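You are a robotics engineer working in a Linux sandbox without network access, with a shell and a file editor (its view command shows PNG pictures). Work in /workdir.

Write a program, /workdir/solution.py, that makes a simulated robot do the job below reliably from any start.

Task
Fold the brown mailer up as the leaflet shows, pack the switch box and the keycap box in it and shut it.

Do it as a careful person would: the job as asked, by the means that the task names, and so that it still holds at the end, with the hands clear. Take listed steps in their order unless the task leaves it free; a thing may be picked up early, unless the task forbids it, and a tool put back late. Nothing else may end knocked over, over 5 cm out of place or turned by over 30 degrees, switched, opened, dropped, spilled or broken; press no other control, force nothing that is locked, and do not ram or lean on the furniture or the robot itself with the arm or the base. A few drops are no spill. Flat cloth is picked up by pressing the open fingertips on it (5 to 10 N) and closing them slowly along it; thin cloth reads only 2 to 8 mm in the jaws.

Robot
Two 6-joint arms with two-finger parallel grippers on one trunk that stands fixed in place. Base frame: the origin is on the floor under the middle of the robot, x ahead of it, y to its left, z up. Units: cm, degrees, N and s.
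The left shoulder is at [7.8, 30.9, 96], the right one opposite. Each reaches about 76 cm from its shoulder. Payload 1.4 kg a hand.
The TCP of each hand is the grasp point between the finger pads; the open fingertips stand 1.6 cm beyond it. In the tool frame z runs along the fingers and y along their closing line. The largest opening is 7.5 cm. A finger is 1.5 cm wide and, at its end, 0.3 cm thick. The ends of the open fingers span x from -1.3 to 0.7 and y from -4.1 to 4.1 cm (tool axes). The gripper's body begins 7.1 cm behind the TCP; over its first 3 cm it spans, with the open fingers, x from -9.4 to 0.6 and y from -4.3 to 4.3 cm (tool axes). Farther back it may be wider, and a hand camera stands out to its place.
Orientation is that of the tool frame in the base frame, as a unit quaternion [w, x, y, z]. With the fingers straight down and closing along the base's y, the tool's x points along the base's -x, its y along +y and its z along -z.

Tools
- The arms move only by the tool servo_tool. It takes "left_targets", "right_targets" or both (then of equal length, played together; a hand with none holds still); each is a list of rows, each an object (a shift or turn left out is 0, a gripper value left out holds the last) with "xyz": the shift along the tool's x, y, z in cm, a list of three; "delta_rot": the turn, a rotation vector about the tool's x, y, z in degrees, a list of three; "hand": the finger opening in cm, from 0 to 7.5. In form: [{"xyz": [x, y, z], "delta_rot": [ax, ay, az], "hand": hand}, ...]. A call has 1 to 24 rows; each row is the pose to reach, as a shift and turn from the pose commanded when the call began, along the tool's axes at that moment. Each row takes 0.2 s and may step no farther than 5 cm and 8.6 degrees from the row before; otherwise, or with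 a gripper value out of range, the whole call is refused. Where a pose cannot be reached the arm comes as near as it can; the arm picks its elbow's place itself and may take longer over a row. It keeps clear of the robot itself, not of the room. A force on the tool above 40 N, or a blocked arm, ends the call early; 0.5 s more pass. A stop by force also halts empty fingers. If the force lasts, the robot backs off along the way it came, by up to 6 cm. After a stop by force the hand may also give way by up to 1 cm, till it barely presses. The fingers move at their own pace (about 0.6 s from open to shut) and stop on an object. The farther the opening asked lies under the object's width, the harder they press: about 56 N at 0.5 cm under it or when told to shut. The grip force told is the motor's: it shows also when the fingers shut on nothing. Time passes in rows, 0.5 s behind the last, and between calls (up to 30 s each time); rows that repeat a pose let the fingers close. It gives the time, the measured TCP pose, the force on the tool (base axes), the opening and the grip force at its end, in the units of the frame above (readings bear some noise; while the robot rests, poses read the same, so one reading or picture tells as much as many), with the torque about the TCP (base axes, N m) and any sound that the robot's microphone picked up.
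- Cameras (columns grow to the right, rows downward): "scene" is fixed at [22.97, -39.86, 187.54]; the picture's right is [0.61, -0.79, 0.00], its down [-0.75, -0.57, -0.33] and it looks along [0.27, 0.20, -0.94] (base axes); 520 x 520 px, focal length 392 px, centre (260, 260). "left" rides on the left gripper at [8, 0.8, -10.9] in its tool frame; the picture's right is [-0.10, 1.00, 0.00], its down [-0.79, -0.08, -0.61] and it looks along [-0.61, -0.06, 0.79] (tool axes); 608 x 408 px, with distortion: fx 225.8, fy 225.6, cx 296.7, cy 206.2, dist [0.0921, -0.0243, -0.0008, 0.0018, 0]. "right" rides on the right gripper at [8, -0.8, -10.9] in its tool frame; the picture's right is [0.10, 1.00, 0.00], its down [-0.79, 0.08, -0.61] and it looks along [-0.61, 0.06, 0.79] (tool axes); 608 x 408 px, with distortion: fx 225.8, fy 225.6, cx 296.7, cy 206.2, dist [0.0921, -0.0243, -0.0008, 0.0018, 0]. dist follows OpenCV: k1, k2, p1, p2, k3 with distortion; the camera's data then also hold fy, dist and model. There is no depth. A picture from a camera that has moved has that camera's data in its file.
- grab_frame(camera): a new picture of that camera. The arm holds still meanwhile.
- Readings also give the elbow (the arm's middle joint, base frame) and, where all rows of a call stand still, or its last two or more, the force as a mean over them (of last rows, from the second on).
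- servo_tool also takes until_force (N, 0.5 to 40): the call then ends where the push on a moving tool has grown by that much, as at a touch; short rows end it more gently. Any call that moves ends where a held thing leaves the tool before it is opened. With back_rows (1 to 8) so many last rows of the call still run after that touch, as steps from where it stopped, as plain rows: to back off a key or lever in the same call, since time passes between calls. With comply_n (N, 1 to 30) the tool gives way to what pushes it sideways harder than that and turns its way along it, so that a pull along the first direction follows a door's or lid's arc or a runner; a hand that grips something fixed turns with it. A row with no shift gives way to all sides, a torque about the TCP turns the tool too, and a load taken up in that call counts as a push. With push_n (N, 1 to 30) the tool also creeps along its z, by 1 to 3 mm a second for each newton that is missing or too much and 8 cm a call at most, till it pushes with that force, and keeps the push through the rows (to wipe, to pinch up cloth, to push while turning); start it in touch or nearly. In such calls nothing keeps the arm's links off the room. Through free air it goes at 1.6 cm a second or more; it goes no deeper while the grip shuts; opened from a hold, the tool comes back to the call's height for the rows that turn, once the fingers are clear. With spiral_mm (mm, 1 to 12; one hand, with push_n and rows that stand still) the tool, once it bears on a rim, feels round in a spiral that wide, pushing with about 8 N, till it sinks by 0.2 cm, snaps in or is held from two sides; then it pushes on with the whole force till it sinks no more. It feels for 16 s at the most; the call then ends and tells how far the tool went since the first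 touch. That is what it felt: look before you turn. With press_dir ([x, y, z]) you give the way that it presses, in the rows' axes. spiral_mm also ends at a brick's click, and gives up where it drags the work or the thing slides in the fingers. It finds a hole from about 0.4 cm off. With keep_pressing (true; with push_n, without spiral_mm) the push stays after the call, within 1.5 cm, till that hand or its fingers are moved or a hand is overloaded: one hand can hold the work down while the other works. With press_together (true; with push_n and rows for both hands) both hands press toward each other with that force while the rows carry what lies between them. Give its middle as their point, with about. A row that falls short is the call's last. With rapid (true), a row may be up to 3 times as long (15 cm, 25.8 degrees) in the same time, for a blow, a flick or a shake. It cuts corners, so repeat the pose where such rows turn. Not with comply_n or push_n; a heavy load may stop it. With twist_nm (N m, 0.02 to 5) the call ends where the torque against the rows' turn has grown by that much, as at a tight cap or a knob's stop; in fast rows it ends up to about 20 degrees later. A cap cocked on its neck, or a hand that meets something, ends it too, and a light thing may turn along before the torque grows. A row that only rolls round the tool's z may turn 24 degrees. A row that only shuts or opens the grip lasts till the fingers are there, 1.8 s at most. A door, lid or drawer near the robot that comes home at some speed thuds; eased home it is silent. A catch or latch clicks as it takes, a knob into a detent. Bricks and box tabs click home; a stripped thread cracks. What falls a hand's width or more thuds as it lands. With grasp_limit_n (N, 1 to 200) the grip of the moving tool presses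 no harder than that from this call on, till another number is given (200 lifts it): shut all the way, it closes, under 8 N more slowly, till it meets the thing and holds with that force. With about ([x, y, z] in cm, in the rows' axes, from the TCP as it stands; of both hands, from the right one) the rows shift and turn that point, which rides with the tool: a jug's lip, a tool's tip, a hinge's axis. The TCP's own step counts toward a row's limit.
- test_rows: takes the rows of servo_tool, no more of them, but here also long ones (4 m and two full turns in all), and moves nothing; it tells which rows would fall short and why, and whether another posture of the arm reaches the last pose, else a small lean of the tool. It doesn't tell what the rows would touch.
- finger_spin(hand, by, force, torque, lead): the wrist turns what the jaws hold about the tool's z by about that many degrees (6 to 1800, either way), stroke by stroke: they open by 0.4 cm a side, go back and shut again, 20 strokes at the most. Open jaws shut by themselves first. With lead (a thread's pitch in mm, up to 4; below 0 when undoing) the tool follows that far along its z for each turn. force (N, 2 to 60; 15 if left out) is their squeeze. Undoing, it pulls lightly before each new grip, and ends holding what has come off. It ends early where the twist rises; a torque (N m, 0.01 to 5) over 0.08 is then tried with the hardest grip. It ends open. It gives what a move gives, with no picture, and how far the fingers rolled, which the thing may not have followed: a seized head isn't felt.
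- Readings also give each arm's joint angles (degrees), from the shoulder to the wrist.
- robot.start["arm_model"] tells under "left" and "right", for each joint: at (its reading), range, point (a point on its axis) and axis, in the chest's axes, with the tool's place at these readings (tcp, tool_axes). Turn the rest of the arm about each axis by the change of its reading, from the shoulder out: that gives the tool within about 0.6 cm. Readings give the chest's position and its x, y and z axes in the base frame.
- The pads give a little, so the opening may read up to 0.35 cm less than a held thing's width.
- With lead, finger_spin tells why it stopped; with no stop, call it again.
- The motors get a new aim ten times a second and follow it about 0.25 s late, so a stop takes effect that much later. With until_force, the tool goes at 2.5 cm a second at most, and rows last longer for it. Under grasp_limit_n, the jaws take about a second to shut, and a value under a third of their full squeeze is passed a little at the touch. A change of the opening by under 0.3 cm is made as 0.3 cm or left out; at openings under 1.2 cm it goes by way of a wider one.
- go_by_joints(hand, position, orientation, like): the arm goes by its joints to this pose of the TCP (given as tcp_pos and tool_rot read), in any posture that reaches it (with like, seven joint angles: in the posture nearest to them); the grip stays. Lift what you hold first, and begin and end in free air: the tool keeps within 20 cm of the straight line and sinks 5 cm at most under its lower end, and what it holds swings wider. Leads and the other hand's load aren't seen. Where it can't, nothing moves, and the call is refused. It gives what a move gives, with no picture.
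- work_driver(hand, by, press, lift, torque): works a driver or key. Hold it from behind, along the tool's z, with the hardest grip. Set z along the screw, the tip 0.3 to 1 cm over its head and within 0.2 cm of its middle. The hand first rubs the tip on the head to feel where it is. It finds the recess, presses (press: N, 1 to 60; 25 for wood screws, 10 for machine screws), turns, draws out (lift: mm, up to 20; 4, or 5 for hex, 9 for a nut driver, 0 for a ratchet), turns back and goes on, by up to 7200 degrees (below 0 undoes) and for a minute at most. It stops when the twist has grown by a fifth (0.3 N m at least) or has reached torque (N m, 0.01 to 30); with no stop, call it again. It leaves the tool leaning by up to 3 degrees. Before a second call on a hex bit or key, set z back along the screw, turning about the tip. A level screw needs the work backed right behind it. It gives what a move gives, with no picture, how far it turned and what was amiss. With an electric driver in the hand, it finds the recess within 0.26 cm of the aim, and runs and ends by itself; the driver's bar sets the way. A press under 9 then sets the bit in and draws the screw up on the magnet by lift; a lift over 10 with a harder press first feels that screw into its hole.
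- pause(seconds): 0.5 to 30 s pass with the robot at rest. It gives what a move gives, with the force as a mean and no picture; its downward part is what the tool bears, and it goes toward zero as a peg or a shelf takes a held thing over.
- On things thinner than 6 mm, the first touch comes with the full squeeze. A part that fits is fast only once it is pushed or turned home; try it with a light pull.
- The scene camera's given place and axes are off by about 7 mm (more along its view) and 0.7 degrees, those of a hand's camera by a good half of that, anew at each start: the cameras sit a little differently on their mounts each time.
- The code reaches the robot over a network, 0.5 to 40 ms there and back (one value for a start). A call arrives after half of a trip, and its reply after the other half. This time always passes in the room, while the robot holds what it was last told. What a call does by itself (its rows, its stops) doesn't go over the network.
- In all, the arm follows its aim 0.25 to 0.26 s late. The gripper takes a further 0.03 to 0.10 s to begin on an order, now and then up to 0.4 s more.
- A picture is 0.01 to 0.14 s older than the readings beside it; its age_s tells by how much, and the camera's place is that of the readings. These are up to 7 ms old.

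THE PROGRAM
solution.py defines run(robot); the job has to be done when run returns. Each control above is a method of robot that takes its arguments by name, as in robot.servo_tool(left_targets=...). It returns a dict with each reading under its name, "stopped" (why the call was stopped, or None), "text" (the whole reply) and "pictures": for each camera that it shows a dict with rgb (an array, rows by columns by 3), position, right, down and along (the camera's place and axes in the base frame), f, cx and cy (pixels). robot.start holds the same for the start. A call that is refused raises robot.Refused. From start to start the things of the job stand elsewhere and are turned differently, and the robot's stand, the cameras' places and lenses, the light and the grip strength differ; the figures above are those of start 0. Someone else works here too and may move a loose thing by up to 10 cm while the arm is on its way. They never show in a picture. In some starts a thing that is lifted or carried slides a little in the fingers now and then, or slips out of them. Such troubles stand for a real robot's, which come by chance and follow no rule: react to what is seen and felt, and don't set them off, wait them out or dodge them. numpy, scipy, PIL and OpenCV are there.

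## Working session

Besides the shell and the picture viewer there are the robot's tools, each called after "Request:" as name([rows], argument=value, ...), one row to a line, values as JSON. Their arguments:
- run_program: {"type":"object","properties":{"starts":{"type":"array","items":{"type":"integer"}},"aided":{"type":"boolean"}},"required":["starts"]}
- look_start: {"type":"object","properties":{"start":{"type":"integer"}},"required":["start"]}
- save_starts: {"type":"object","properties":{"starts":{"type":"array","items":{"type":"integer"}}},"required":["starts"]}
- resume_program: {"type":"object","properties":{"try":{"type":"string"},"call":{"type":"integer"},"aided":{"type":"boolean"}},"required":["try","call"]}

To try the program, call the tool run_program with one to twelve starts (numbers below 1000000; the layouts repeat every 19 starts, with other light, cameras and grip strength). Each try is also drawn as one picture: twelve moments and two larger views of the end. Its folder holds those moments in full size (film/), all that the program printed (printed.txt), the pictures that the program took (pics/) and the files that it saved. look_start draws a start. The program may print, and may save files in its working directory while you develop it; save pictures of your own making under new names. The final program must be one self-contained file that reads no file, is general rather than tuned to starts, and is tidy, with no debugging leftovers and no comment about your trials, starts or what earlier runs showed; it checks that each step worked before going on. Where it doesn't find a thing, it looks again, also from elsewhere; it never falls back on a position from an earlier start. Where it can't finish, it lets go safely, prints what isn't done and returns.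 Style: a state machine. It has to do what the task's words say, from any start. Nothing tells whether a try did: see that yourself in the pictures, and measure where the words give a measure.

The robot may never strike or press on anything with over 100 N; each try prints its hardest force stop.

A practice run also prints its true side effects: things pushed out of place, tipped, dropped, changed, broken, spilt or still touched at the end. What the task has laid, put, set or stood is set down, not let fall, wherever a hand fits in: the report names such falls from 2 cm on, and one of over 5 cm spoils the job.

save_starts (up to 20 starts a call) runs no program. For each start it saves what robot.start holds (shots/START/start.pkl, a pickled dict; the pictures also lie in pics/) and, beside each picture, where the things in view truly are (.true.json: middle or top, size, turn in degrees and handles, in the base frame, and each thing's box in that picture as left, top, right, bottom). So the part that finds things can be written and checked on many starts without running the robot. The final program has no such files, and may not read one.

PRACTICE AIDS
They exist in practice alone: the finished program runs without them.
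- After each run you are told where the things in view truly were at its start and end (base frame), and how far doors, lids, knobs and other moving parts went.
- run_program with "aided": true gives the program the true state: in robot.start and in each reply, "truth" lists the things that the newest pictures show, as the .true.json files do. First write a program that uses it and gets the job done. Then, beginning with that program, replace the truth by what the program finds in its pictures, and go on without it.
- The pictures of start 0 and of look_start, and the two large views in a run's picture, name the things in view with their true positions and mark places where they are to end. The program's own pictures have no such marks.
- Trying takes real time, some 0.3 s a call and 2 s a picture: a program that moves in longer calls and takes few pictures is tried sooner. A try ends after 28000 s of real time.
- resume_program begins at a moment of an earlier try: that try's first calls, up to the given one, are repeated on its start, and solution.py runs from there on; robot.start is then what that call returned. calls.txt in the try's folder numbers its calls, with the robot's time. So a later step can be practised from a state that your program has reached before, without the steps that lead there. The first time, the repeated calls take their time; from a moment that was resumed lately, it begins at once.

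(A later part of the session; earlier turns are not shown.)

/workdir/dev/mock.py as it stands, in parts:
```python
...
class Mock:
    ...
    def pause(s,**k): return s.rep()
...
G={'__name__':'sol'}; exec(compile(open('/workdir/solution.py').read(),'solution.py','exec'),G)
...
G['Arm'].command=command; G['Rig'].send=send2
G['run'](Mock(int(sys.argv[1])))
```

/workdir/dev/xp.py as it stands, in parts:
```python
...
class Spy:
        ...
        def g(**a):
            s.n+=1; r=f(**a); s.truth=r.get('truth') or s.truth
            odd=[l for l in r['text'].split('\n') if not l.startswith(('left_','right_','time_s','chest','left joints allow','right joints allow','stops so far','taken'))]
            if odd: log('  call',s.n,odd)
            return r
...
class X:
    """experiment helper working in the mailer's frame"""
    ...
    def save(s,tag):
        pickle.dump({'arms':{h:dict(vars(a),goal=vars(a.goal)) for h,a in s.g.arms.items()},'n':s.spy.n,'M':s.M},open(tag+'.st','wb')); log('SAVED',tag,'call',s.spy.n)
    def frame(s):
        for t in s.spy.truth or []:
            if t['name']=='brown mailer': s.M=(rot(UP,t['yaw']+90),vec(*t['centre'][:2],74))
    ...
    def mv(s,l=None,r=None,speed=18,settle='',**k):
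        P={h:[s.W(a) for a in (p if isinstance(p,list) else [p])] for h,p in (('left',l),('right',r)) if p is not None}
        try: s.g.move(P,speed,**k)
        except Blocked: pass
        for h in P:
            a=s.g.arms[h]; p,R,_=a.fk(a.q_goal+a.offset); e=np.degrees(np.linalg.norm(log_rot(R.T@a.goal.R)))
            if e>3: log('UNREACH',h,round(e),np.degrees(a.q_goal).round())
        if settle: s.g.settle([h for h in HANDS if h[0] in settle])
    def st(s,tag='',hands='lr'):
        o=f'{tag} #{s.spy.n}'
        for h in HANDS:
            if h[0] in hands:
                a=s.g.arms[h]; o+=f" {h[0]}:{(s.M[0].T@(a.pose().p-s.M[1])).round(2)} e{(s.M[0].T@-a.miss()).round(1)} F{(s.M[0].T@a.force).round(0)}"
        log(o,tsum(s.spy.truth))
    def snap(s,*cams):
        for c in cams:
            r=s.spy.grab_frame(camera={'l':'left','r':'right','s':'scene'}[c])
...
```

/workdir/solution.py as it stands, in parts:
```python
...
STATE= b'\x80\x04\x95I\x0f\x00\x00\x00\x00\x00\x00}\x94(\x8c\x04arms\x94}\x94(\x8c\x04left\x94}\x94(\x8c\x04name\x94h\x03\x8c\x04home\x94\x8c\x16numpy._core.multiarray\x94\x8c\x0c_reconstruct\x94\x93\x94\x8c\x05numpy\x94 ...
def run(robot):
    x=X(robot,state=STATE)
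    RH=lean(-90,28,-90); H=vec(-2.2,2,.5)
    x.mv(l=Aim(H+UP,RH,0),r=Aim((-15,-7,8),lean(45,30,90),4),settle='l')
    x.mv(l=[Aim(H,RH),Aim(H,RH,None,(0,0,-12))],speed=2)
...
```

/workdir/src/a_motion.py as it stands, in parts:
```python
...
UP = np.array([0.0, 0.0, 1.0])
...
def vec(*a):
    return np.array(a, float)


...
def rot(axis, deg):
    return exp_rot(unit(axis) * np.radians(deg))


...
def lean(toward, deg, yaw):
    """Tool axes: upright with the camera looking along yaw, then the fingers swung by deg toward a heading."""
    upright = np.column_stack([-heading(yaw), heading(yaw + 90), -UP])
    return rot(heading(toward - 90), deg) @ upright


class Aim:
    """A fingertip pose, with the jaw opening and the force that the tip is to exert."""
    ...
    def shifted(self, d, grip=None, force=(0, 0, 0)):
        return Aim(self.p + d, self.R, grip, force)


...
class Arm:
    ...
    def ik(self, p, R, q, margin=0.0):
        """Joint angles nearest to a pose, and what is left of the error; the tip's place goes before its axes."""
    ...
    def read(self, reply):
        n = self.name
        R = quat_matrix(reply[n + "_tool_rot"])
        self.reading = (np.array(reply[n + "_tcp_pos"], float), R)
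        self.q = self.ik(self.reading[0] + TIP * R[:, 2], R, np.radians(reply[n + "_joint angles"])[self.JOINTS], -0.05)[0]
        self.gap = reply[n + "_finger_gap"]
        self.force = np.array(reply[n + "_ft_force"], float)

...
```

Request:
resume_program(try="016_start18", call=10, aided=true)

```text
start 18: the program ran to its end; ended at 83 s after 24 calls; force stops 0; side effects: mailer is still touched; mailer front is still touched; picture: runs/021_start18/film.png
truly, at the start (base frame, cm): brown mailer middle [46.7, -5.1, 74.1], turned -65.0 degrees; switch box middle [43.2, 23.0, 74.8], turned 169.0 degrees; brown mailer inside top [47.1, -4.9, 74.3], turned -65.0 degrees; keycap box middle [44.4, -28.8, 74.8], turned -149.0 degrees; screen spray middle [44.0, 45.6, 79.5], turned -90.0 degrees; air blower middle [43.5, 52.3, 79.8], turned -90.0 degrees; red lens brush middle [43.0, 58.8, 78.8], turned -90.0 degrees; putty pot middle [52.5, 48.3, 76.9], turned -90.0 degrees; folded teal t-shirt middle [56.4, -52.6, 76.9], turned -89.0 degrees; lens fluid bottle middle [53.0, 55.3, 77.4], turned -90.0 degrees; folded black t-shirt middle [58.1, -52.1, 74.9], turned -91.0 degrees; cleaning caddy middle [53.3, 52.8, 75.2], turned -90.0 degrees; brown mailer left inner wall middle [39.2, 11.3, 74.1], turned to -0.0 degrees (shut 90.0, open 0.0); brown mailer left wall top middle [40.5, 8.5, 74.1], turned to -0.0 degrees (shut 90.0, open 0.0); brown mailer right front ear middle [44.1, -18.2, 74.1], turned to -0.0 degrees (shut 90.0, open 0.0)
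truly, at the end (base frame, cm): brown mailer middle [41.9, -1.8, 74.1], turned -76.0 degrees; switch box middle [43.2, 23.0, 74.8], turned 169.0 degrees; brown mailer inside top [42.3, -1.7, 74.3], turned -76.0 degrees; keycap box middle [43.8, -29.1, 74.8], turned -144.0 degrees; brown mailer front wall middle [34.5, -3.7, 75.5], turned to 28.7 degrees (shut 90.0, open 0.0); brown mailer right front ear middle [37.2, -14.1, 75.5], turned to 0.0 degrees (shut 90.0, open 0.0); brown mailer left outer wall middle [39.0, 9.6, 74.2], turned to 0.2 degrees (shut 90.0, open 0.0); brown mailer left front ear middle [31.9, 6.7, 75.5], turned to 0.0 degrees (shut 90.0, open 0.0); brown mailer back wall middle [49.7, 0.1, 74.1], turned to 0.0 degrees (shut 90.0, open 0.0); brown mailer left wall top middle [38.2, 12.7, 74.2], turned to 0.1 degrees (shut 90.0, open 0.0); brown mailer left back ear middle [46.9, 10.5, 74.2], turned to 0.0 degrees (shut 90.0, open 0.0); brown mailer right outer wall middle [44.8, -13.2, 74.1], turned to 0.0 degrees (shut 90.0, open 0.0); brown mailer right wall top middle [45.6, -16.4, 74.2], turned to 0.1 degrees (shut 90.0, open 0.0); brown mailer left inner wall middle [37.4, 15.7, 74.2], turned to 0.0 degrees (shut 90.0, open 0.0); brown mailer right back ear middle [52.2, -10.3, 74.2], turned to 0.1 degrees (shut 90.0, open 0.0); brown mailer right inner wall middle [46.4, -19.4, 74.2], turned to 0.0 degrees (shut 90.0, open 0.0)
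truly, parts that move: brown mailer left inner wall turns from 90 (shut) to 0 (open) degrees: -0 at the start, -0 to -0 on the way, 0 at the end; brown mailer left wall top turns from 90 (shut) to 0 (open) degrees: -0 at the start, -0 to 0.1 on the way, 0.1 at the end; brown mailer right front ear turns from 90 (shut) to 0 (open) degrees: -0 at the start, -0 to -0 on the way, 0 at the end; brown mailer left outer wall turns from 90 (shut) to 0 (open) degrees: -0 at the start, -0 to 0.3 on the way, 0.2 at the end; brown mailer right outer wall turns from 90 (shut) to 0 (open) degrees: 0 at the start, 0 to 0 on the way, 0 at the end; brown mailer left back ear turns from 90 (shut) to 0 (open) degrees: 0 at the start, 0 to 0 on the way, 0 at the end; brown mailer right wall top turns from 90 (shut) to 0 (open) degrees: 0.1 at the start, 0.1 to 0.1 on the way, 0.1 at the end; brown mailer left front ear turns from 90 (shut) to 0 (open) degrees: 0 at the start, 0 to 0 on the way, 0 at the end
```

```bash
cd /workdir && dev/see 2 3 60 0.7
```

```text
under #15 l:[-2.29  2.12  0.3 ] e[-0.1  0.1 -0.2] F[ 0.  1. 14.] r:[-8.86 -1.89 -0.28] e[ 0.1  0.1 -0. ] F[-2. -0. -4.] M41.3,-2.1,74.1 12 t0 
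d0 #17 r:[-8.77 -1.93  0.39] e[-0.4  0.1 -0.6] F[-2. -1. -3.] M41.3,-2.1,74.1 12 t0 F=6 
d6 #18 r:[-8.88 -1.97  0.92] e[-0.4  0.  -0.5] F[ 1.  1. -8.] M41.3,-2.1,74.1 12 t0 F=10 
d12 #19 r:[-8.92 -1.98  1.41] e[-0.5  0.  -0.4] F[ 1.  1. -4.] M41.3,-2.1,74.1 12 t0 F=14 
back #20 r:[-9.05 -2.12  0.21] e[-0.4 -0.1 -0.4] F[ 1. -1.  2.] M41.3,-2.1,74.1 12 t0 F=1 
d20 #21 r:[-8.73 -2.35  1.94] e[-0.4 -0.3 -0.4] F[-1.  2. -8.] M41.4,-2.0,74.1 12 t0 F=19 
back #22 r:[-9.17 -1.99  1.01] e[-0.4  0.  -0.2] F[ 2. -1.  4.] M41.4,-2.0,74.1 12 t0 F=6 
d30 #23 r:[-8.44 -2.19  2.8 ] e[-0.3 -0.2 -0.1] F[-4. -2. -4.] M41.5,-2.0,74.1 12 t0 F=27 
back #24 r:[-9.16 -2.13  1.74] e[-0.4 -0.1 -0.2] F[1. 0. 2.] M41.5,-2.0,74.1 12 t0 F=10 
later #25 r:[-9.16 -2.13  1.74] e[-0.4 -0.1 -0.2] F[1. 0. 2.] M41.5,-2.0,74.1 12 t0 F=10 
d45 #26 r:[-8.1  -2.54  3.34] e[-0.5 -0.5 -0.4] F[ -6.  -1. -10.] M41.7,-1.9,74.1 13 t0 F=32 
back #27 r:[-8.55 -2.19  2.68] e[-0.1 -0.2 -0.2] F[-0. -0.  3.] M41.7,-1.9,74.1 13 t0 F=12 
d60 #28 r:[-6.89 -2.44  4.35] e[-0.1 -0.4 -0. ] F[-4.  0. -4.] M41.8,-1.9,74.1 14 t0 F=48 
back #29 r:[-7.96 -2.09  3.35] e[-0.1 -0.1 -0.4] F[0. 0. 1.] M41.8,-1.9,74.1 14 t0 F=21 
d75 #30 r:[-6.24 -2.13  4.16] e[-0.4 -0.1 -0.5] F[-4.  1. -7.] M41.9,-1.8,74.1 14 t0 F=54 
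back #31 r:[-7.37 -2.33  4.09] e[-0.3 -0.3 -0.3] F[ 3.  1. -3.] M41.9,-1.8,74.1 14 t0 F=29 
later #34 l:[-1.9   2.15  0.3 ] e[ 0.3  0.2 -0.2] F[-0.  1. 13.] r:[-7.37 -2.33  4.09] e[-0.3 -0.3 -0.3] F[ 3.  1. -3.] M41.9,-1.8,74.1 14 t0 F=29 
SAVED b call 34
```

```bash
cd /workdir && cat > dev/e7.py <<'E'
def run(robot):
    x=X(robot,state=STATE); x.frame()
    RH=lean(-90,28,-90)
    x.mv(l=[Aim((-2.2,2,.5),RH),Aim((-2.2,6,8),RH),Aim((-4,22,14),RH)],speed=8)
    def P(th,g,r=2.5,f=0):
        c,s=np.cos(np.radians(th)),np.sin(np.radians(th))
        return Aim((-5.15-r*c,-1,.15+r*s),rot((0,1,0),th-90)@lean(90,25,90),g,(0,0,-f))
    x.mv(r=[P(45,4,4.5),P(45,4)],speed=4,settle='r'); x.mv(r=P(45,0)); x.st('pinch','r'); x.snap('r')
    x.mv(r=[P(t,0,f=2) for t in(60,75)],speed=4); x.st('75','r'); 
    for k in range(4):
        x.M=(rot(UP,-15)@x.M[0],x.M[1]+(.5,1,0)); x.mv(r=P(75,0))
    x.st('turned','r'); x.snap('r','s')
    last=75
    for m,hold in [(90,0),(90,10),(105,0),(120,0),(120,10),(135,0),(145,0)]:
        x.mv(r=[P(t,0,f=4) for t in (last,m)],speed=4); x.st(f'd{m}','r')
        if hold: x.spy.pause(seconds=hold); x.st('held','r')
        last=m-25
        x.mv(r=[P(last,0)],speed=4); x.mv(r=[P(last,5)]); x.mv(r=[P(last,5)]); x.st('back','r')
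        if m==120: x.snap('r')
        x.mv(r=[P(last,0)])
    x.mv(r=[P(last,5)]); x.snap('r','l'); x.spy.pause(seconds=20); x.st('later'); x.save('c')
E
dev/mk e7 runs/021_start18/b.st
```

```text
  call 35 ['left hand out of reach [-28.  11.  65.  88.  95. -20.]']
```

```bash
cd /workdir && python3 - <<'E'
s=open('dev/mock.py').read()
s=s.replace("G['run'](Mock(int(sys.argv[1])))","""m=Mock(int(sys.argv[1]))
if 'STATE' in G:
    st=pickle.loads(G['STATE'])
    for h,d in st['arms'].items():
        m.q[h]=m.K[h].ik(*d['sent'],np.degrees(d['q']))[0]; m.g[h]=d['gap']
    for t in m.start['truth']:
        if t['name']=='brown mailer': t['centre']=list(st['M'][1]); t['yaw']=np.degrees(np.arctan2(st['M'][0][1,0],st['M'][0][0,0]))-90
G['run'](m)""")
open('dev/mock.py','w').write(s)
E
dev/mk e7 runs/021_start18/b.st
```

```text
(no output)
```

Request:
resume_program(try="021_start18", call=34, aided=true)

```text
start 18: the program ran to its end; ended at 182 s after 57 calls; force stops 0; side effects: none; picture: runs/022_start18/film.png
truly, at the start (base frame, cm): brown mailer middle [46.7, -5.1, 74.1], turned -65.0 degrees; switch box middle [43.2, 23.0, 74.8], turned 169.0 degrees; brown mailer inside top [47.1, -4.9, 74.3], turned -65.0 degrees; keycap box middle [44.4, -28.8, 74.8], turned -149.0 degrees; screen spray middle [44.0, 45.6, 79.5], turned -90.0 degrees; air blower middle [43.5, 52.3, 79.8], turned -90.0 degrees; red lens brush middle [43.0, 58.8, 78.8], turned -90.0 degrees; putty pot middle [52.5, 48.3, 76.9], turned -90.0 degrees; folded teal t-shirt middle [56.4, -52.6, 76.9], turned -89.0 degrees; lens fluid bottle middle [53.0, 55.3, 77.4], turned -90.0 degrees; folded black t-shirt middle [58.1, -52.1, 74.9], turned -91.0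 degrees; cleaning caddy middle [53.3, 52.8, 75.2], turned -90.0 degrees; brown mailer left inner wall middle [39.2, 11.3, 74.1], turned to -0.0 degrees (shut 90.0, open 0.0); brown mailer left wall top middle [40.5, 8.5, 74.1], turned to -0.0 degrees (shut 90.0, open 0.0); brown mailer right front ear middle [44.1, -18.2, 74.1], turned to -0.0 degrees (shut 90.0, open 0.0)
truly, at the end (base frame, cm): brown mailer middle [51.8, -5.8, 74.2], turned -138.0 degrees; switch box middle [43.1, 24.3, 74.8], turned -177.0 degrees; brown mailer inside top [52.1, -6.0, 74.3], turned -138.0 degrees; keycap box middle [43.8, -29.1, 74.8], turned -144.0 degrees; brown mailer front wall middle [46.6, 0.0, 75.3], turned to 22.8 degrees (shut 90.0, open 0.0); brown mailer right front ear middle [38.7, -7.3, 75.2], turned to 0.0 degrees (shut 90.0, open 0.0); brown mailer left front ear middle [54.6, 7.2, 75.2], turned to 0.0 degrees (shut 90.0, open 0.0); brown mailer right outer wall middle [43.1, -13.6, 74.2], turned to 0.0 degrees (shut 90.0, open 0.0); brown mailer right wall top middle [40.7, -15.8, 74.2], turned to 0.1 degrees (shut 90.0, open 0.0); brown mailer left outer wall middle [60.5, 2.1, 74.2], turned to 0.0 degrees (shut 90.0, open 0.0); brown mailer right inner wall middle [38.4, -17.9, 74.2], turned to 0.0 degrees (shut 90.0, open 0.0); brown mailer back wall middle [57.3, -11.7, 74.2], turned to -0.4 degrees (shut 90.0, open 0.0); brown mailer left wall top middle [62.9, 4.3, 74.2], turned to 0.1 degrees (shut 90.0, open 0.0); brown mailer left inner wall middle [65.3, 6.4, 74.2], turned to 0.0 degrees (shut 90.0, open 0.0); brown mailer left back ear middle [65.1, -4.4, 74.2], turned to 0.6 degrees (shut 90.0, open 0.0); brown mailer lid middle [62.5, -17.6,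 74.2], turned to 0.1 degrees (shut 90.0, open 0.0)
truly, parts that move: brown mailer left inner wall turns from 90 (shut) to 0 (open) degrees: -0 at the start, -0 to -0 on the way, 0 at the end; brown mailer left wall top turns from 90 (shut) to 0 (open) degrees: -0 at the start, -0 to 0.1 on the way, 0.1 at the end; brown mailer right front ear turns from 90 (shut) to 0 (open) degrees: -0 at the start, -0 to -0 on the way, 0 at the end; brown mailer left outer wall turns from 90 (shut) to 0 (open) degrees: -0 at the start, -0.1 to 0.4 on the way, 0 at the end; brown mailer right outer wall turns from 90 (shut) to 0 (open) degrees: 0 at the start, -0.1 to 0.1 on the way, 0 at the end; brown mailer left back ear turns from 90 (shut) to 0 (open) degrees: 0 at the start, 0 to 0.6 on the way, 0.6 at the end; brown mailer right wall top turns from 90 (shut) to 0 (open) degrees: 0.1 at the start, 0.1 to 0.1 on the way, 0.1 at the end; brown mailer left front ear turns from 90 (shut) to 0 (open) degrees: 0 at the start, 0 to 0 on the way, 0 at the end
```

```bash
cd /workdir && dev/see 6 3 60 0.7
```

```text
pinch #40 r:[-5.79 -0.49  3.12] e[1.1 0.5 1.2] F[-1. -1.  2.] M46.0,-1.0,74.2 8 t0 F=35 
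75 #42 r:[-3.49 -0.22  4.58] e[2.3 0.8 2. ] F[-4. -2.  8.] M46.6,-0.1,74.1 10 t0 F=57 
  call 46 ['right hand out of reach, approached as far as the arm can: row 3 (row 3: the arm would meet the other arm; short by 0.9 cm and 5.0 degrees)']
turned #46 r:[-4.34 -0.69  4.42] e[0. 0. 0.] F[ 3. -7.  6.] M48.2,0.1,74.1 -41 t0 F=55 
  call 49 ['stopped in row 6 (right hand): the held thing left the tool; the commanded pose is now the measured one']
d90 #49 r:[-7.12 -2.59  0.18] e[0. 0. 0.] F[-1.  1.  0.] M49.5,-3.7,74.2 -44 t0 F=23 
  call 50 ['right hand out of reach, approached as far as the arm can: row 3 (row 3: the arm would meet the other arm; short by 0.4 cm and 4.0 degrees)']
  call 51 ['right hand out of reach, approached as far as the arm can: row 1 (row 1: the arm would meet the other arm; short by 0.3 cm and 6.0 degrees)']
  call 52 ['right hand out of reach, approached as far as the arm can: row 1 (row 1: the arm would meet the other arm; short by 0.2 cm and 5.0 degrees)']
back #52 r:[-6.79 -2.04  1.07] e[0. 0. 0.] F[-1. -1.  1.] M49.5,-3.7,74.2 -44 t0 F=23 
  call 53 ['right hand out of reach, approached as far as the arm can: row 1 (row 1: the arm would meet the other arm; short by 0.3 cm and 6.0 degrees)']
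  call 54 ['right hand out of reach, approached as far as the arm can: row 1 (row 1: the arm would meet the other arm; short by 0.7 cm and 6.0 degrees)']
d90 #54 r:[-6.79 -2.06  1.07] e[0. 0. 0.] F[0. 0. 2.] M49.5,-3.7,74.2 -44 t0 F=23 
held #55 r:[-6.79 -2.06  1.07] e[0. 0. 0.] F[0. 0. 2.] M49.5,-3.7,74.2 -44 t0 F=23 
  call 56 ['right hand out of reach, approached as far as the arm can: row 1 (row 1: the arm would meet the other arm; short by 0.2 cm and 6.0 degrees)']
  call 57 ['right hand out of reach, approached as far as the arm can: row 1 (row 1: the arm would meet the other arm; short by 0.2 cm and 6.0 degrees)']
  call 58 ['right hand out of reach, approached as far as the arm can: row 1 (row 1: the arm would meet the other arm; short by 0.2 cm and 5.0 degrees)']
back #58 r:[-6.84 -1.98  1.06] e[0. 0. 0.] F[-1.  1.  0.] M49.5,-3.7,74.2 -44 t0 F=23 
  call 59 ['right hand out of reach, approached as far as the arm can: row 1 (row 1: the arm would meet the other arm; short by 0.2 cm and 5.0 degrees)']
  call 60 ['right hand out of reach, approached as far as the arm can: row 1 (row 1: the arm would meet the other arm; short by 0.5 cm and 5.0 degrees)']
d105 #60 r:[-6.76 -2.14  0.96] e[0. 0. 0.] F[ 1. -4.  1.] M49.5,-3.7,74.2 -44 t0 F=23 
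back #63 r:[-5.5  -1.33  2.  ] e[ 0.1 -0.3 -0.6] F[-0.  2. -1.] M49.5,-3.7,74.2 -44 t0 F=23 
d120 #65 r:[-3.73 -2.5   0.45] e[ 0.2 -1.5 -1.9] F[-2. -5.  2.] M49.7,-3.9,74.2 -44 t0 F=23 
back #68 r:[-5.02 -1.65  1.99] e[-0.1 -0.6 -0.7] F[-0.  3. -2.] M50.0,-4.1,74.2 -44 t0 F=23 
d120 #71 r:[-3.53 -2.49  0.37] e[ 0.4 -1.5 -1.9] F[-2. -5.  3.] M50.0,-4.1,74.2 -44 t0 F=23 
held #72 r:[-3.53 -2.49  0.37] e[ 0.4 -1.5 -1.9] F[-2. -5.  3.] M50.0,-4.1,74.2 -44 t0 F=23 
back #75 r:[-4.93 -1.77  2.  ] e[-0.  -0.8 -0.6] F[ 0.  1. -3.] M50.1,-4.2,74.2 -44 t0 F=23 
d135 #78 r:[-3.14 -2.08  0.31] e[ 0.2 -1.1 -1.6] F[-4. -5.  2.] M50.9,-5.0,74.2 -47 t0 F=19 
back #81 r:[-4.4  -1.25  2.03] e[-0.1 -0.3 -0.5] F[ 1.  1. -1.] M51.0,-5.1,74.2 -47 t0 F=23 
d145 #83 r:[-3.26 -2.09  0.01] e[-0.2 -1.1 -1.6] F[-4. -7.  3.] M51.8,-5.7,74.7 -48 t6 F=19 
back #86 r:[-3.97 -1.39  1.75] e[-0.1 -0.4 -0.6] F[ 0.  2. -1.] M51.8,-5.8,74.2 -48 t0 F=23 
later #91 l:[-19.8    3.14  14.13] e[-0.2 -0.2  0.1] F[-0. -1. -0.] r:[-3.98 -1.39  1.76] e[-0.1 -0.4 -0.6] F[ 0.  1. -1.] M51.8,-5.8,74.2 -48 t0 F=23 
SAVED c call 91
```

View /workdir/tmp/a.png

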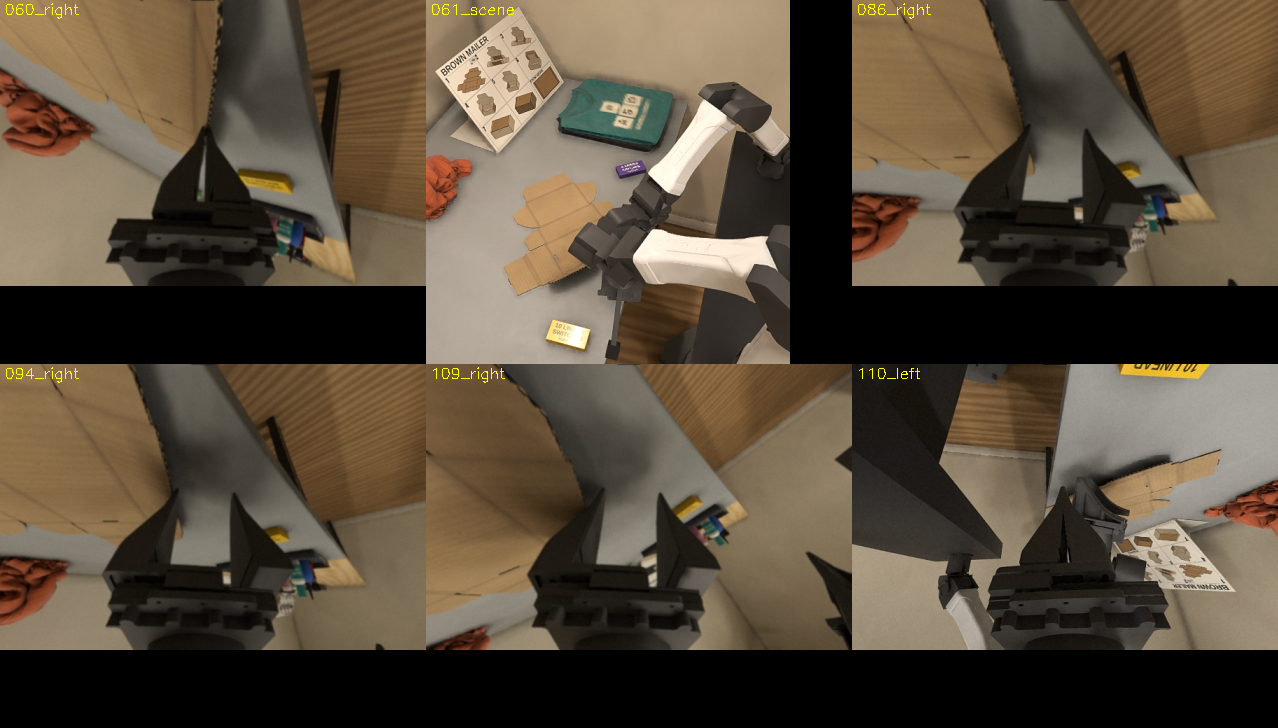

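```bash
cd /workdir && cat > dev/e7.py <<'E'
def run(robot):
    x=X(robot,state=STATE); x.frame()
    RH=lean(-90,28,-90)
    def P(th,g,r=2.2,f=0):
        c,s=np.cos(np.radians(th)),np.sin(np.radians(th))
        return Aim((-5.15-r*c,-3,.15+r*s),rot((0,1,0),th-90)@lean(90,25,90),g,(0,0,-f))
    x.mv(r=[P(40,4,6),P(40,3)],speed=4,settle='r'); x.mv(r=P(40,0)); x.st('pinch','r'); x.snap('r')
    x.mv(l=[Aim((-2.2,2,.5),RH),Aim((-2.2,6,8),RH),Aim((5,40,16),lean(0,10,0))],speed=12)
    x.mv(r=[P(t,0,f=3) for t in(60,75)],speed=4); x.st('75','r'); 
    for k in range(4):
        x.M=(rot(UP,-15)@x.M[0],x.M[1]+(.5,1,0)); x.mv(r=P(75,0))
    x.st('turned','r'); x.snap('r','s'); x.save('t')
    last=75
    for m,hold in [(90,0),(90,10),(110,0),(130,0),(130,10),(145,0)]:
        x.mv(r=[P(t,0,f=4) for t in (last,m)],speed=4); x.st(f'd{m}','r')
        if hold: x.spy.pause(seconds=hold); x.st('held','r')
        last=m-40
        x.mv(r=[P(last,0,f=1)],speed=4); x.st('eased','r'); x.mv(r=[P(last,4)]); x.mv(r=[P(last,4)]); x.st('back','r')
        if m==130: x.snap('r')
        x.mv(r=[P(last,0)])
    x.mv(r=[P(last,5)]); x.snap('r','l'); x.spy.pause(seconds=20); x.st('later'); x.save('c')
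E
dev/mk e7 runs/021_start18/b.st
```

```text
(no output)
```

Request:
resume_program(try="021_start18", call=34, aided=true)

```text
start 18: the program ran to its end; ended at 185 s after 50 calls; force stops 1, the hardest at 40 N; side effects: none; picture: runs/023_start18/film.png
truly, at the start (base frame, cm): brown mailer middle [46.7, -5.1, 74.1], turned -65.0 degrees; switch box middle [43.2, 23.0, 74.8], turned 169.0 degrees; brown mailer inside top [47.1, -4.9, 74.3], turned -65.0 degrees; keycap box middle [44.4, -28.8, 74.8], turned -149.0 degrees; screen spray middle [44.0, 45.6, 79.5], turned -90.0 degrees; air blower middle [43.5, 52.3, 79.8], turned -90.0 degrees; red lens brush middle [43.0, 58.8, 78.8], turned -90.0 degrees; putty pot middle [52.5, 48.3, 76.9], turned -90.0 degrees; folded teal t-shirt middle [56.4, -52.6, 76.9], turned -89.0 degrees; lens fluid bottle middle [53.0, 55.3, 77.4], turned -90.0 degrees; folded black t-shirt middle [58.1, -52.1, 74.9], turned -91.0 degrees; cleaning caddy middle [53.3, 52.8, 75.2], turned -90.0 degrees; brown mailer left inner wall middle [39.2, 11.3, 74.1], turned to -0.0 degrees (shut 90.0, open 0.0); brown mailer left wall top middle [40.5, 8.5, 74.1], turned to -0.0 degrees (shut 90.0, open 0.0); brown mailer right front ear middle [44.1, -18.2, 74.1], turned to -0.0 degrees (shut 90.0, open 0.0)
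truly, at the end (base frame, cm): brown mailer middle [44.5, 2.4, 74.2], turned -136.0 degrees; switch box middle [43.6, 24.0, 74.8], turned 179.0 degrees; brown mailer inside top [44.8, 2.1, 74.3], turned -136.0 degrees; brown mailer front wall middle [40.5, 6.5, 77.0], turned to 78.9 degrees (shut 90.0, open 0.0); brown mailer right front ear middle [32.8, -0.9, 76.9], turned to -1.1 degrees (shut 90.0, open 0.0); brown mailer right outer wall middle [36.0, -5.7, 74.2], turned to 0.1 degrees (shut 90.0, open 0.0); brown mailer right wall top middle [33.7, -8.0, 74.2], turned to 0.0 degrees (shut 90.0, open 0.0); brown mailer back wall middle [50.1, -3.4, 74.1], turned to 0.2 degrees (shut 90.0, open 0.0); brown mailer right back ear middle [42.2, -10.7, 74.2], turned to 1.1 degrees (shut 90.0, open 0.0); brown mailer right inner wall middle [31.4, -10.2, 74.2], turned to 0.0 degrees (shut 90.0, open 0.0); brown mailer left front ear middle [48.3, 14.0, 76.9], turned to -1.1 degrees (shut 90.0, open 0.0); screen spray middle [44.0, 45.6, 79.5], turned -90.0 degrees; brown mailer left outer wall middle [53.0, 10.6, 74.2], turned to 0.1 degrees (shut 90.0, open 0.0); brown mailer left back ear middle [57.7, 4.2, 74.2], turned to 0.2 degrees (shut 90.0, open 0.0); brown mailer left wall top middle [55.3, 12.8, 74.2], turned to 0.1 degrees (shut 90.0, open 0.0); air blower middle [43.5, 52.3, 79.8], turned -90.0 degrees
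truly, parts that move: brown mailer left inner wall turns from 90 (shut) to 0 (open) degrees: -0 at the start, -0 to -0 on the way, 0 at the end; brown mailer left wall top turns from 90 (shut) to 0 (open) degrees: -0 at the start, -0 to 0.1 on the way, 0.1 at the end; brown mailer right front ear turns from 90 (shut) to 0 (open) degrees: -0 at the start, -4.5 to -0 on the way, -1.1 at the end; brown mailer front wall turns from 90 (shut) to 0 (open) degrees: 28.7 at the start, 25.1 to 139.9 on the way, 78.9 at the end; brown mailer left outer wall turns from 90 (shut) to 0 (open) degrees: 0.2 at the start, -0.1 to 0.3 on the way, 0.1 at the end; brown mailer left front ear turns from 90 (shut) to 0 (open) degrees: 0 at the start, -4.5 to 0 on the way, -1.1 at the end; brown mailer back wall turns from 90 (shut) to 0 (open) degrees: 0 at the start, 0 to 1.7 on the way, 0.2 at the end; brown mailer left back ear turns from 90 (shut) to 0 (open) degrees: 0 at the start, 0 to 0.2 on the way, 0.2 at the end
```

```bash
cd /workdir && dev/see 6 3 60 0.7
```

```text
  call 35 ['stopped in row 8 (right hand): the force on the tool passed its limit at 40 N (the readings are from after the stop); the commanded pose is now the measured one']
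pinch #36 r:[-6.93 -3.11  1.48] e[-0.1 -0.1 -0.1] F[-1.  1.  2.] M42.2,-1.9,74.2 15 t0 F=39 
75 #40 r:[-5.24 -3.01  2.39] e[ 0.5 -0.   0.1] F[-4. -0.  3.] M42.6,-1.7,74.2 14 t0 F=73 
turned #44 r:[-5.02 -2.86  2.62] e[0.7 0.1 0.3] F[ 4. -7.  3.] M45.1,1.4,74.4 -45 t1 F=71 Ro=1 B=1 RBe=1 
SAVED t call 46
d90 #47 r:[-4.23 -2.98  2.54] e[0.9 0.  0.2] F[-0.  3.  6.] M44.9,1.3,74.3 -46 t1 F=86 Ro=1 RBe=1 
eased #48 r:[-6.22 -3.18  1.79] e[ 0.3 -0.2 -0. ] F[ 4. -5.  3.] M44.7,1.3,74.1 -46 t0 F=49 Ro=1 RBe=1 
back #50 r:[-6.38 -3.14  1.81] e[ 0.2 -0.1 -0. ] F[ 1. -2.  0.] M44.7,1.3,74.1 -46 t0 F=42 Ro=1 RBe=1 
d90 #52 r:[-4.41 -3.05  2.68] e[ 0.7 -0.   0.3] F[-2.  6.  5.] M44.7,1.4,74.2 -45 t0 F=87 RBe=1 
held #53 r:[-4.41 -3.05  2.68] e[ 0.7 -0.   0.3] F[-2.  6.  5.] M44.6,1.4,74.2 -45 t0 F=87 RBe=1 
eased #54 r:[-6.54 -3.    1.93] e[0.  0.  0.1] F[ 3. -5.  2.] M44.7,1.5,74.2 -46 t0 F=49 RBe=1 
back #56 r:[-6.55 -2.94  1.95] e[0.  0.1 0.1] F[ 0. -1.  2.] M44.7,1.5,74.2 -46 t0 F=49 RBe=1 
d110 #58 r:[-3.68 -2.89  2.5 ] e[0.7 0.1 0.3] F[ 0. -3.  6.] M44.6,1.6,74.2 -46 t0 F=108 RBe=1 
eased #59 r:[-5.72 -2.78  2.52] e[0.2 0.2 0.3] F[ 2. -5.  3.] M44.6,1.7,74.2 -46 t0 F=69 RBe=1 
back #61 r:[-5.79 -2.96  2.26] e[0.1 0.  0. ] F[ 1. -2.  1.] M44.6,1.6,74.2 -46 t0 F=55 RBe=1 
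d130 #63 r:[-2.68 -2.75  2.06] e[1.1 0.2 0.2] F[-2. -5.  6.] M44.9,1.7,74.1 -47 t0 F=128 RBe=1 
eased #64 r:[-4.75 -2.67  2.85] e[0.4 0.3 0.5] F[ 2. -3.  0.] M44.8,1.7,74.2 -46 t0 F=88 RBe=1 
back #66 r:[-4.97 -2.69  3.  ] e[0.2 0.3 0.6] F[ 1. -3.  0.] M44.8,1.6,74.2 -46 t0 F=66 RBe=1 
d130 #69 r:[-2.84 -2.52  2.3 ] e[0.9 0.5 0.5] F[-2. -6.  7.] M44.7,2.3,74.1 -46 t0 F=129 RBe=1 
held #70 r:[-2.84 -2.52  2.3 ] e[0.9 0.5 0.5] F[-2. -6.  7.] M44.7,2.3,74.1 -46 t0 F=129 RBe=1 
eased #71 r:[-5.   -2.29  3.28] e[0.2 0.7 0.9] F[ 1.  4. -0.] M44.7,2.3,74.2 -46 t0 F=90 RBe=1 
back #73 r:[-5.19 -2.47  3.22] e[-0.   0.5  0.9] F[-0.  1. -0.] M44.7,2.3,74.1 -46 t0 F=76 RBe=1 
d145 #76 r:[-2.46 -2.19  1.99] e[0.9 0.8 0.6] F[-2. -3.  8.] M45.0,2.8,74.2 -46 t1 F=140 RFe=-4 B=1 RBe=1 LFe=-4 
eased #77 r:[-4.61 -2.32  3.15] e[-0.   0.7  0.9] F[1. 3. 4.] M44.5,2.8,74.2 -46 t0 F=105 RFe=-1 RBe=1 LFe=-1 
back #79 r:[-4.62 -3.13  2.75] e[-0.  -0.1  0.5] F[-1. -1. -1.] M44.6,2.5,74.2 -46 t0 F=84 RFe=-1 RBe=1 LFe=-1 
later #84 l:[-28.48  20.8   15.53] e[ 2.2  0.7 -0.5] F[-1. -2.  1.] r:[-4.66 -3.15  2.71] e[-0.1 -0.1  0.4] F[0. 1. 0.] M44.5,2.4,74.2 -46 t0 F=79 RFe=-1 RBe=1 LFe=-1 
SAVED c call 84
```

```bash
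cd /workdir && cat > dev/e7.py <<'E'
def run(robot):
    x=X(robot,state=STATE)
    def P(th,g,r=2.2,f=0):
        c,s=np.cos(np.radians(th)),np.sin(np.radians(th))
        return Aim((-5.15-r*c,-3,.15+r*s),rot((0,1,0),th-90)@lean(90,25,90),g,(0,0,-f))
    x.mv(r=[P(t,0,f=3) for t in (75,100,120,135)],speed=4); x.st('d','r')
    for t in (30,30,30): x.spy.pause(seconds=t); x.st('held','r')
    x.mv(r=[P(95,0,f=1)],speed=4); x.mv(r=[P(95,6),P(95,6)]); x.st('back','r'); x.snap('r')
    for t in (5,5,10,10,30,30,30,30,30,30): x.spy.pause(seconds=t); x.st(f'+{t}','')
    x.mv(r=[P(85,0)]); x.save('u')
    for m in (65,45):
        x.mv(r=[P(m,0,f=0)],speed=4); x.st('unfold','r')
        x.mv(r=[P(70,0)],speed=4); x.mv(r=[P(70,6),P(70,6)]); x.st('back','r'); x.mv(r=[P(70,0)])
E
dev/mk e7 runs/023_start18/t.st
```

```text
(no output)
```

Request:
resume_program(try="023_start18", call=46, aided=true)

```text
start 18: the program ran to its end; ended at 423 s after 26 calls; force stops 1, the hardest at 40 N; side effects: mailer front is still touched; picture: runs/024_start18/film.png
truly, at the start (base frame, cm): brown mailer middle [46.7, -5.1, 74.1], turned -65.0 degrees; switch box middle [43.2, 23.0, 74.8], turned 169.0 degrees; brown mailer inside top [47.1, -4.9, 74.3], turned -65.0 degrees; keycap box middle [44.4, -28.8, 74.8], turned -149.0 degrees; screen spray middle [44.0, 45.6, 79.5], turned -90.0 degrees; air blower middle [43.5, 52.3, 79.8], turned -90.0 degrees; red lens brush middle [43.0, 58.8, 78.8], turned -90.0 degrees; putty pot middle [52.5, 48.3, 76.9], turned -90.0 degrees; folded teal t-shirt middle [56.4, -52.6, 76.9], turned -89.0 degrees; lens fluid bottle middle [53.0, 55.3, 77.4], turned -90.0 degrees; folded black t-shirt middle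 [58.1, -52.1, 74.9], turned -91.0 degrees; cleaning caddy middle [53.3, 52.8, 75.2], turned -90.0 degrees; brown mailer left inner wall middle [39.2, 11.3, 74.1], turned to -0.0 degrees (shut 90.0, open 0.0); brown mailer left wall top middle [40.5, 8.5, 74.1], turned to -0.0 degrees (shut 90.0, open 0.0); brown mailer right front ear middle [44.1, -18.2, 74.1], turned to -0.0 degrees (shut 90.0, open 0.0)
truly, at the end (base frame, cm): brown mailer middle [44.8, 2.3, 74.2], turned -136.0 degrees; switch box middle [43.6, 24.0, 74.8], turned 179.0 degrees; brown mailer inside top [45.0, 2.1, 74.3], turned -136.0 degrees; keycap box middle [43.8, -29.1, 74.8], turned -144.0 degrees; brown mailer front wall middle [40.4, 6.7, 76.8], turned to 69.5 degrees (shut 90.0, open 0.0); brown mailer right front ear middle [32.8, -0.8, 76.7], turned to -0.1 degrees (shut 90.0, open 0.0); brown mailer right outer wall middle [36.4, -5.9, 74.2], turned to 0.5 degrees (shut 90.0, open 0.0); brown mailer right wall top middle [34.1, -8.1, 74.2], turned to 0.0 degrees (shut 90.0, open 0.0); brown mailer left front ear middle [48.1, 14.2, 76.7], turned to -0.1 degrees (shut 90.0, open 0.0); brown mailer right inner wall middle [31.8, -10.3, 74.2], turned to -0.0 degrees (shut 90.0, open 0.0); brown mailer back wall middle [50.4, -3.4, 74.2], turned to -0.1 degrees (shut 90.0, open 0.0); brown mailer right back ear middle [42.6, -10.8, 74.2], turned to 1.1 degrees (shut 90.0, open 0.0); screen spray middle [44.0, 45.6, 79.5], turned -90.0 degrees; brown mailer left outer wall middle [53.2, 10.6, 74.2], turned to 0.2 degrees (shut 90.0, open 0.0); brown mailer left wall top middle [55.5, 12.8, 74.2], turned to 0.0 degrees (shut 90.0, open 0.0); air blower middle [43.5, 52.3, 79.8], turned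 -90.0 degrees
truly, parts that move: brown mailer left inner wall turns from 90 (shut) to 0 (open) degrees: -0 at the start, -0 to -0 on the way, 0 at the end; brown mailer left wall top turns from 90 (shut) to 0 (open) degrees: -0 at the start, -0 to 0.1 on the way, 0 at the end; brown mailer right front ear turns from 90 (shut) to 0 (open) degrees: -0 at the start, -0.1 to -0 on the way, -0.1 at the end; brown mailer front wall turns from 90 (shut) to 0 (open) degrees: 28.7 at the start, 25.1 to 133.8 on the way, 69.5 at the end; brown mailer left outer wall turns from 90 (shut) to 0 (open) degrees: 0.2 at the start, -0 to 0.3 on the way, 0.2 at the end; brown mailer left front ear turns from 90 (shut) to 0 (open) degrees: 0 at the start, -0.1 to 0 on the way, -0.1 at the end; brown mailer back wall turns from 90 (shut) to 0 (open) degrees: 0 at the start, -0.1 to 1.7 on the way, -0.1 at the end; brown mailer left back ear turns from 90 (shut) to 0 (open) degrees: 0 at the start, 0 to 0.2 on the way, 0.2 at the end
```

```bash
cd /workdir && dev/see 1 3 60 0.7
```

```text
d #47 r:[-2.71 -2.72  1.71] e[0.9 0.3 0. ] F[ 1. -3.  5.] M44.9,1.7,74.1 -47 t0 F=133 RBe=1 
held #48 r:[-2.71 -2.72  1.71] e[0.9 0.3 0. ] F[ 1. -3.  5.] M44.9,1.7,74.1 -47 t0 F=133 RBe=1 
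held #49 r:[-2.71 -2.72  1.71] e[0.9 0.3 0. ] F[ 1. -3.  5.] M44.9,1.8,74.1 -47 t0 F=134 RBe=1 
held #50 r:[-2.71 -2.72  1.71] e[0.9 0.3 0. ] F[ 1. -3.  5.] M44.9,1.8,74.1 -47 t0 F=134 RBe=1 
back #52 r:[-4.96 -3.12  2.47] e[-0.  -0.1  0.1] F[ 1.  3. -1.] M44.3,2.1,74.2 -46 t0 F=80 Ro=1 RBe=1 
+5 #54 M44.3,2.1,74.2 -46 t0 F=80 Ro=1 RBe=1 
+5 #55 M44.3,2.1,74.2 -46 t0 F=80 Ro=1 RBe=1 
+10 #56 M44.3,2.1,74.2 -46 t0 F=80 Ro=1 RBe=1 
+10 #57 M44.3,2.1,74.2 -46 t0 F=80 Ro=1 RBe=1 
+30 #58 M44.3,2.1,74.2 -46 t0 F=80 Ro=1 RBe=1 
+30 #59 M44.3,2.1,74.2 -46 t0 F=80 Ro=1 RBe=1 
+30 #60 M44.3,2.1,74.2 -46 t0 F=80 Ro=1 RBe=1 
+30 #61 M44.3,2.1,74.2 -46 t0 F=80 Ro=1 RBe=1 
+30 #62 M44.3,2.1,74.2 -46 t0 F=80 Ro=1 RBe=1 
+30 #63 M44.3,2.1,74.2 -46 t0 F=80 Ro=1 RBe=1 
SAVED u call 64
unfold #65 r:[-6.18 -3.    2.32] e[-0.1  0.   0.2] F[ 2. -7.  2.] M44.7,2.1,74.2 -46 t0 F=65 RBe=1 
back #67 r:[-5.82 -3.01  2.27] e[ 0.1 -0.   0.1] F[-2.  2. -2.] M44.7,2.1,74.2 -46 t0 F=69 RBe=1 
unfold #69 r:[-6.85 -3.03  1.61] e[-0.1 -0.  -0.1] F[-1.  2.  0.] M44.8,2.3,74.6 -46 t5 F=50 RBe=1 
back #71 r:[-5.72 -2.96  2.19] e[ 0.2  0.  -0. ] F[-0.  4. -2.] M44.8,2.3,74.2 -46 t0 F=70 RBe=1 
```

```bash
cd /workdir && cat >> dev/xp.py <<'E'
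def cs(t): return np.cos(np.radians(t)),np.sin(np.radians(t))
def fing(p,R,g,side=0,f=(0,0,0)): return Aim(vec(*p)-side*g/2*R[:,1],R,g,f)
E
cat > dev/e8.py <<'E'
def run(robot):
    x=X(robot,state=STATE)
    def P(th,g,r=2.2,f=0,up=0):
        c,s=cs(th)
        return Aim((-5.15-r*c,-3,.15+r*s+up),rot((0,1,0),th-90)@lean(90,25,90),g,(0,0,-f))
    x.mv(r=[P(t,0,f=3) for t in (100,120,135,150)],speed=4); x.st('d','r'); x.spy.pause(seconds=12); x.st('held','r')
    x.mv(r=[P(t,0,f=1) for t in (120,90)],speed=4)
    for k in range(4):
        x.M=(rot(UP,11.5)@x.M[0],x.M[1]+(-.8,-1.4,0)); x.mv(r=P(90,0))
    x.mv(r=P(90,0),settle='r'); x.st('turned','r'); x.frame()
    x.mv(r=P(90,0,f=3))
    # left front ear
    R=lean(-90,35,-90)
    def E(th,r=3.4,d=.5):
        c,s=cs(th); return Aim((-5.15+r*s-d*c,8.5+r*c+d*s,2.5),R,0)
    x.mv(l=[Aim((-8,16,10),R,0),Aim((-7,12,2.5),R,0)],settle='l')
    for th in (30,60,90,120,150): x.mv(l=[E(th-15),E(th)],speed=5); x.st(f'ear{th}')
    x.snap('l','r'); x.spy.pause(seconds=8)
    x.mv(l=[E(120),E(90),E(70),E(70).shifted(vec(0,6,6))],speed=6); x.st('off','l')
    # lift and get under
    x.mv(r=P(90,0,up=3),speed=5); x.st('lifted','r')
    def RL(lat,pitch=25): return rot((1,0,0),-lat)@lean(0,pitch,0)
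    x.mv(l=[Aim((-1,24,6),RL(45),0),Aim((-1,23,.9),RL(45),0)],settle='l'); x.mv(l=Aim((-1,19.8,.9),RL(45),0),speed=4); x.st('under'); x.snap('l')
    def C(a,top=0,r=4.2,d=.45):
        dr=lambda t:vec(*cs(t)); t=a+top; c,s=cs(t)
        return vec(8.85,.15)+5.77*dr(a)+.7*dr(a+top/2)+r*dr(t)+d*vec(s,-c)
    x.mv(l=Aim((-1,*C(12)),RL(45),0),r=P(90,0),speed=4); x.mv(r=P(90,0,f=6)); x.st('down'); x.save('d')
    for a,top,lat in [(30,0,45),(50,0,45),(70,0,45),(90,0,40),(90,30,35),(90,60,25),(90,90,10)]:
        x.mv(l=Aim((-1,*C(a,top)),RL(lat),0),speed=5); x.st(f's{a},{top}')
    x.snap('l','r'); x.save('e')
    v,z=C(90,90,3.2,0)
    x.mv(l=[Aim((-1,v,z+.2),RL(0),0)]+[fing((-1,v,z+.2),RL(0),g,-1) for g in (1.5,3,9.4-v)],speed=4); x.st('opened','l')
    for zz in (5,4,3,2.3): x.mv(l=fing((-1,v,zz),RL(0),9.4-v,-1),speed=4); x.st(f'z{zz}','l')
    x.snap('l','r'); x.save('f')
    for g in (3,2,1.4,0): x.mv(l=fing((-1,9.1,2.3),RL(0),max(g,1),1).shifted(0,g),speed=4); x.st(f'g{g} {x.g.arms["left"].gap}','l')
    x.snap('l','r')
    x.mv(l=[Aim((-1,8.6,2.3),RL(0),4)]*3+[Aim((-1,8.6,10),RL(0),4)]); x.st('free','l'); x.snap('l','r')
E
dev/mk e8 runs/024_start18/u.st
```

```text
CLOSE call 65 [99.   0.8]
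UNREACH left 13 [  14.   58.   64.   71.   63. -115.]
UNREACH left 11 [  16.   66.   49.   79.   61. -115.]
UNREACH left 10 [  17.   69.   43.   81.   60. -115.]
UNREACH left 8 [  19.   69.   43.   81.   59. -115.]
CLOSE call 85 [0.5 7. ]
UNREACH left 6 [  20.   66.   50.   77.   59. -115.]
CLOSE call 86 [0.  6.9]
UNREACH left 5 [  21.   61.   60.   72.   58. -115.]
CLOSE call 90 [0.1 6.9]
```

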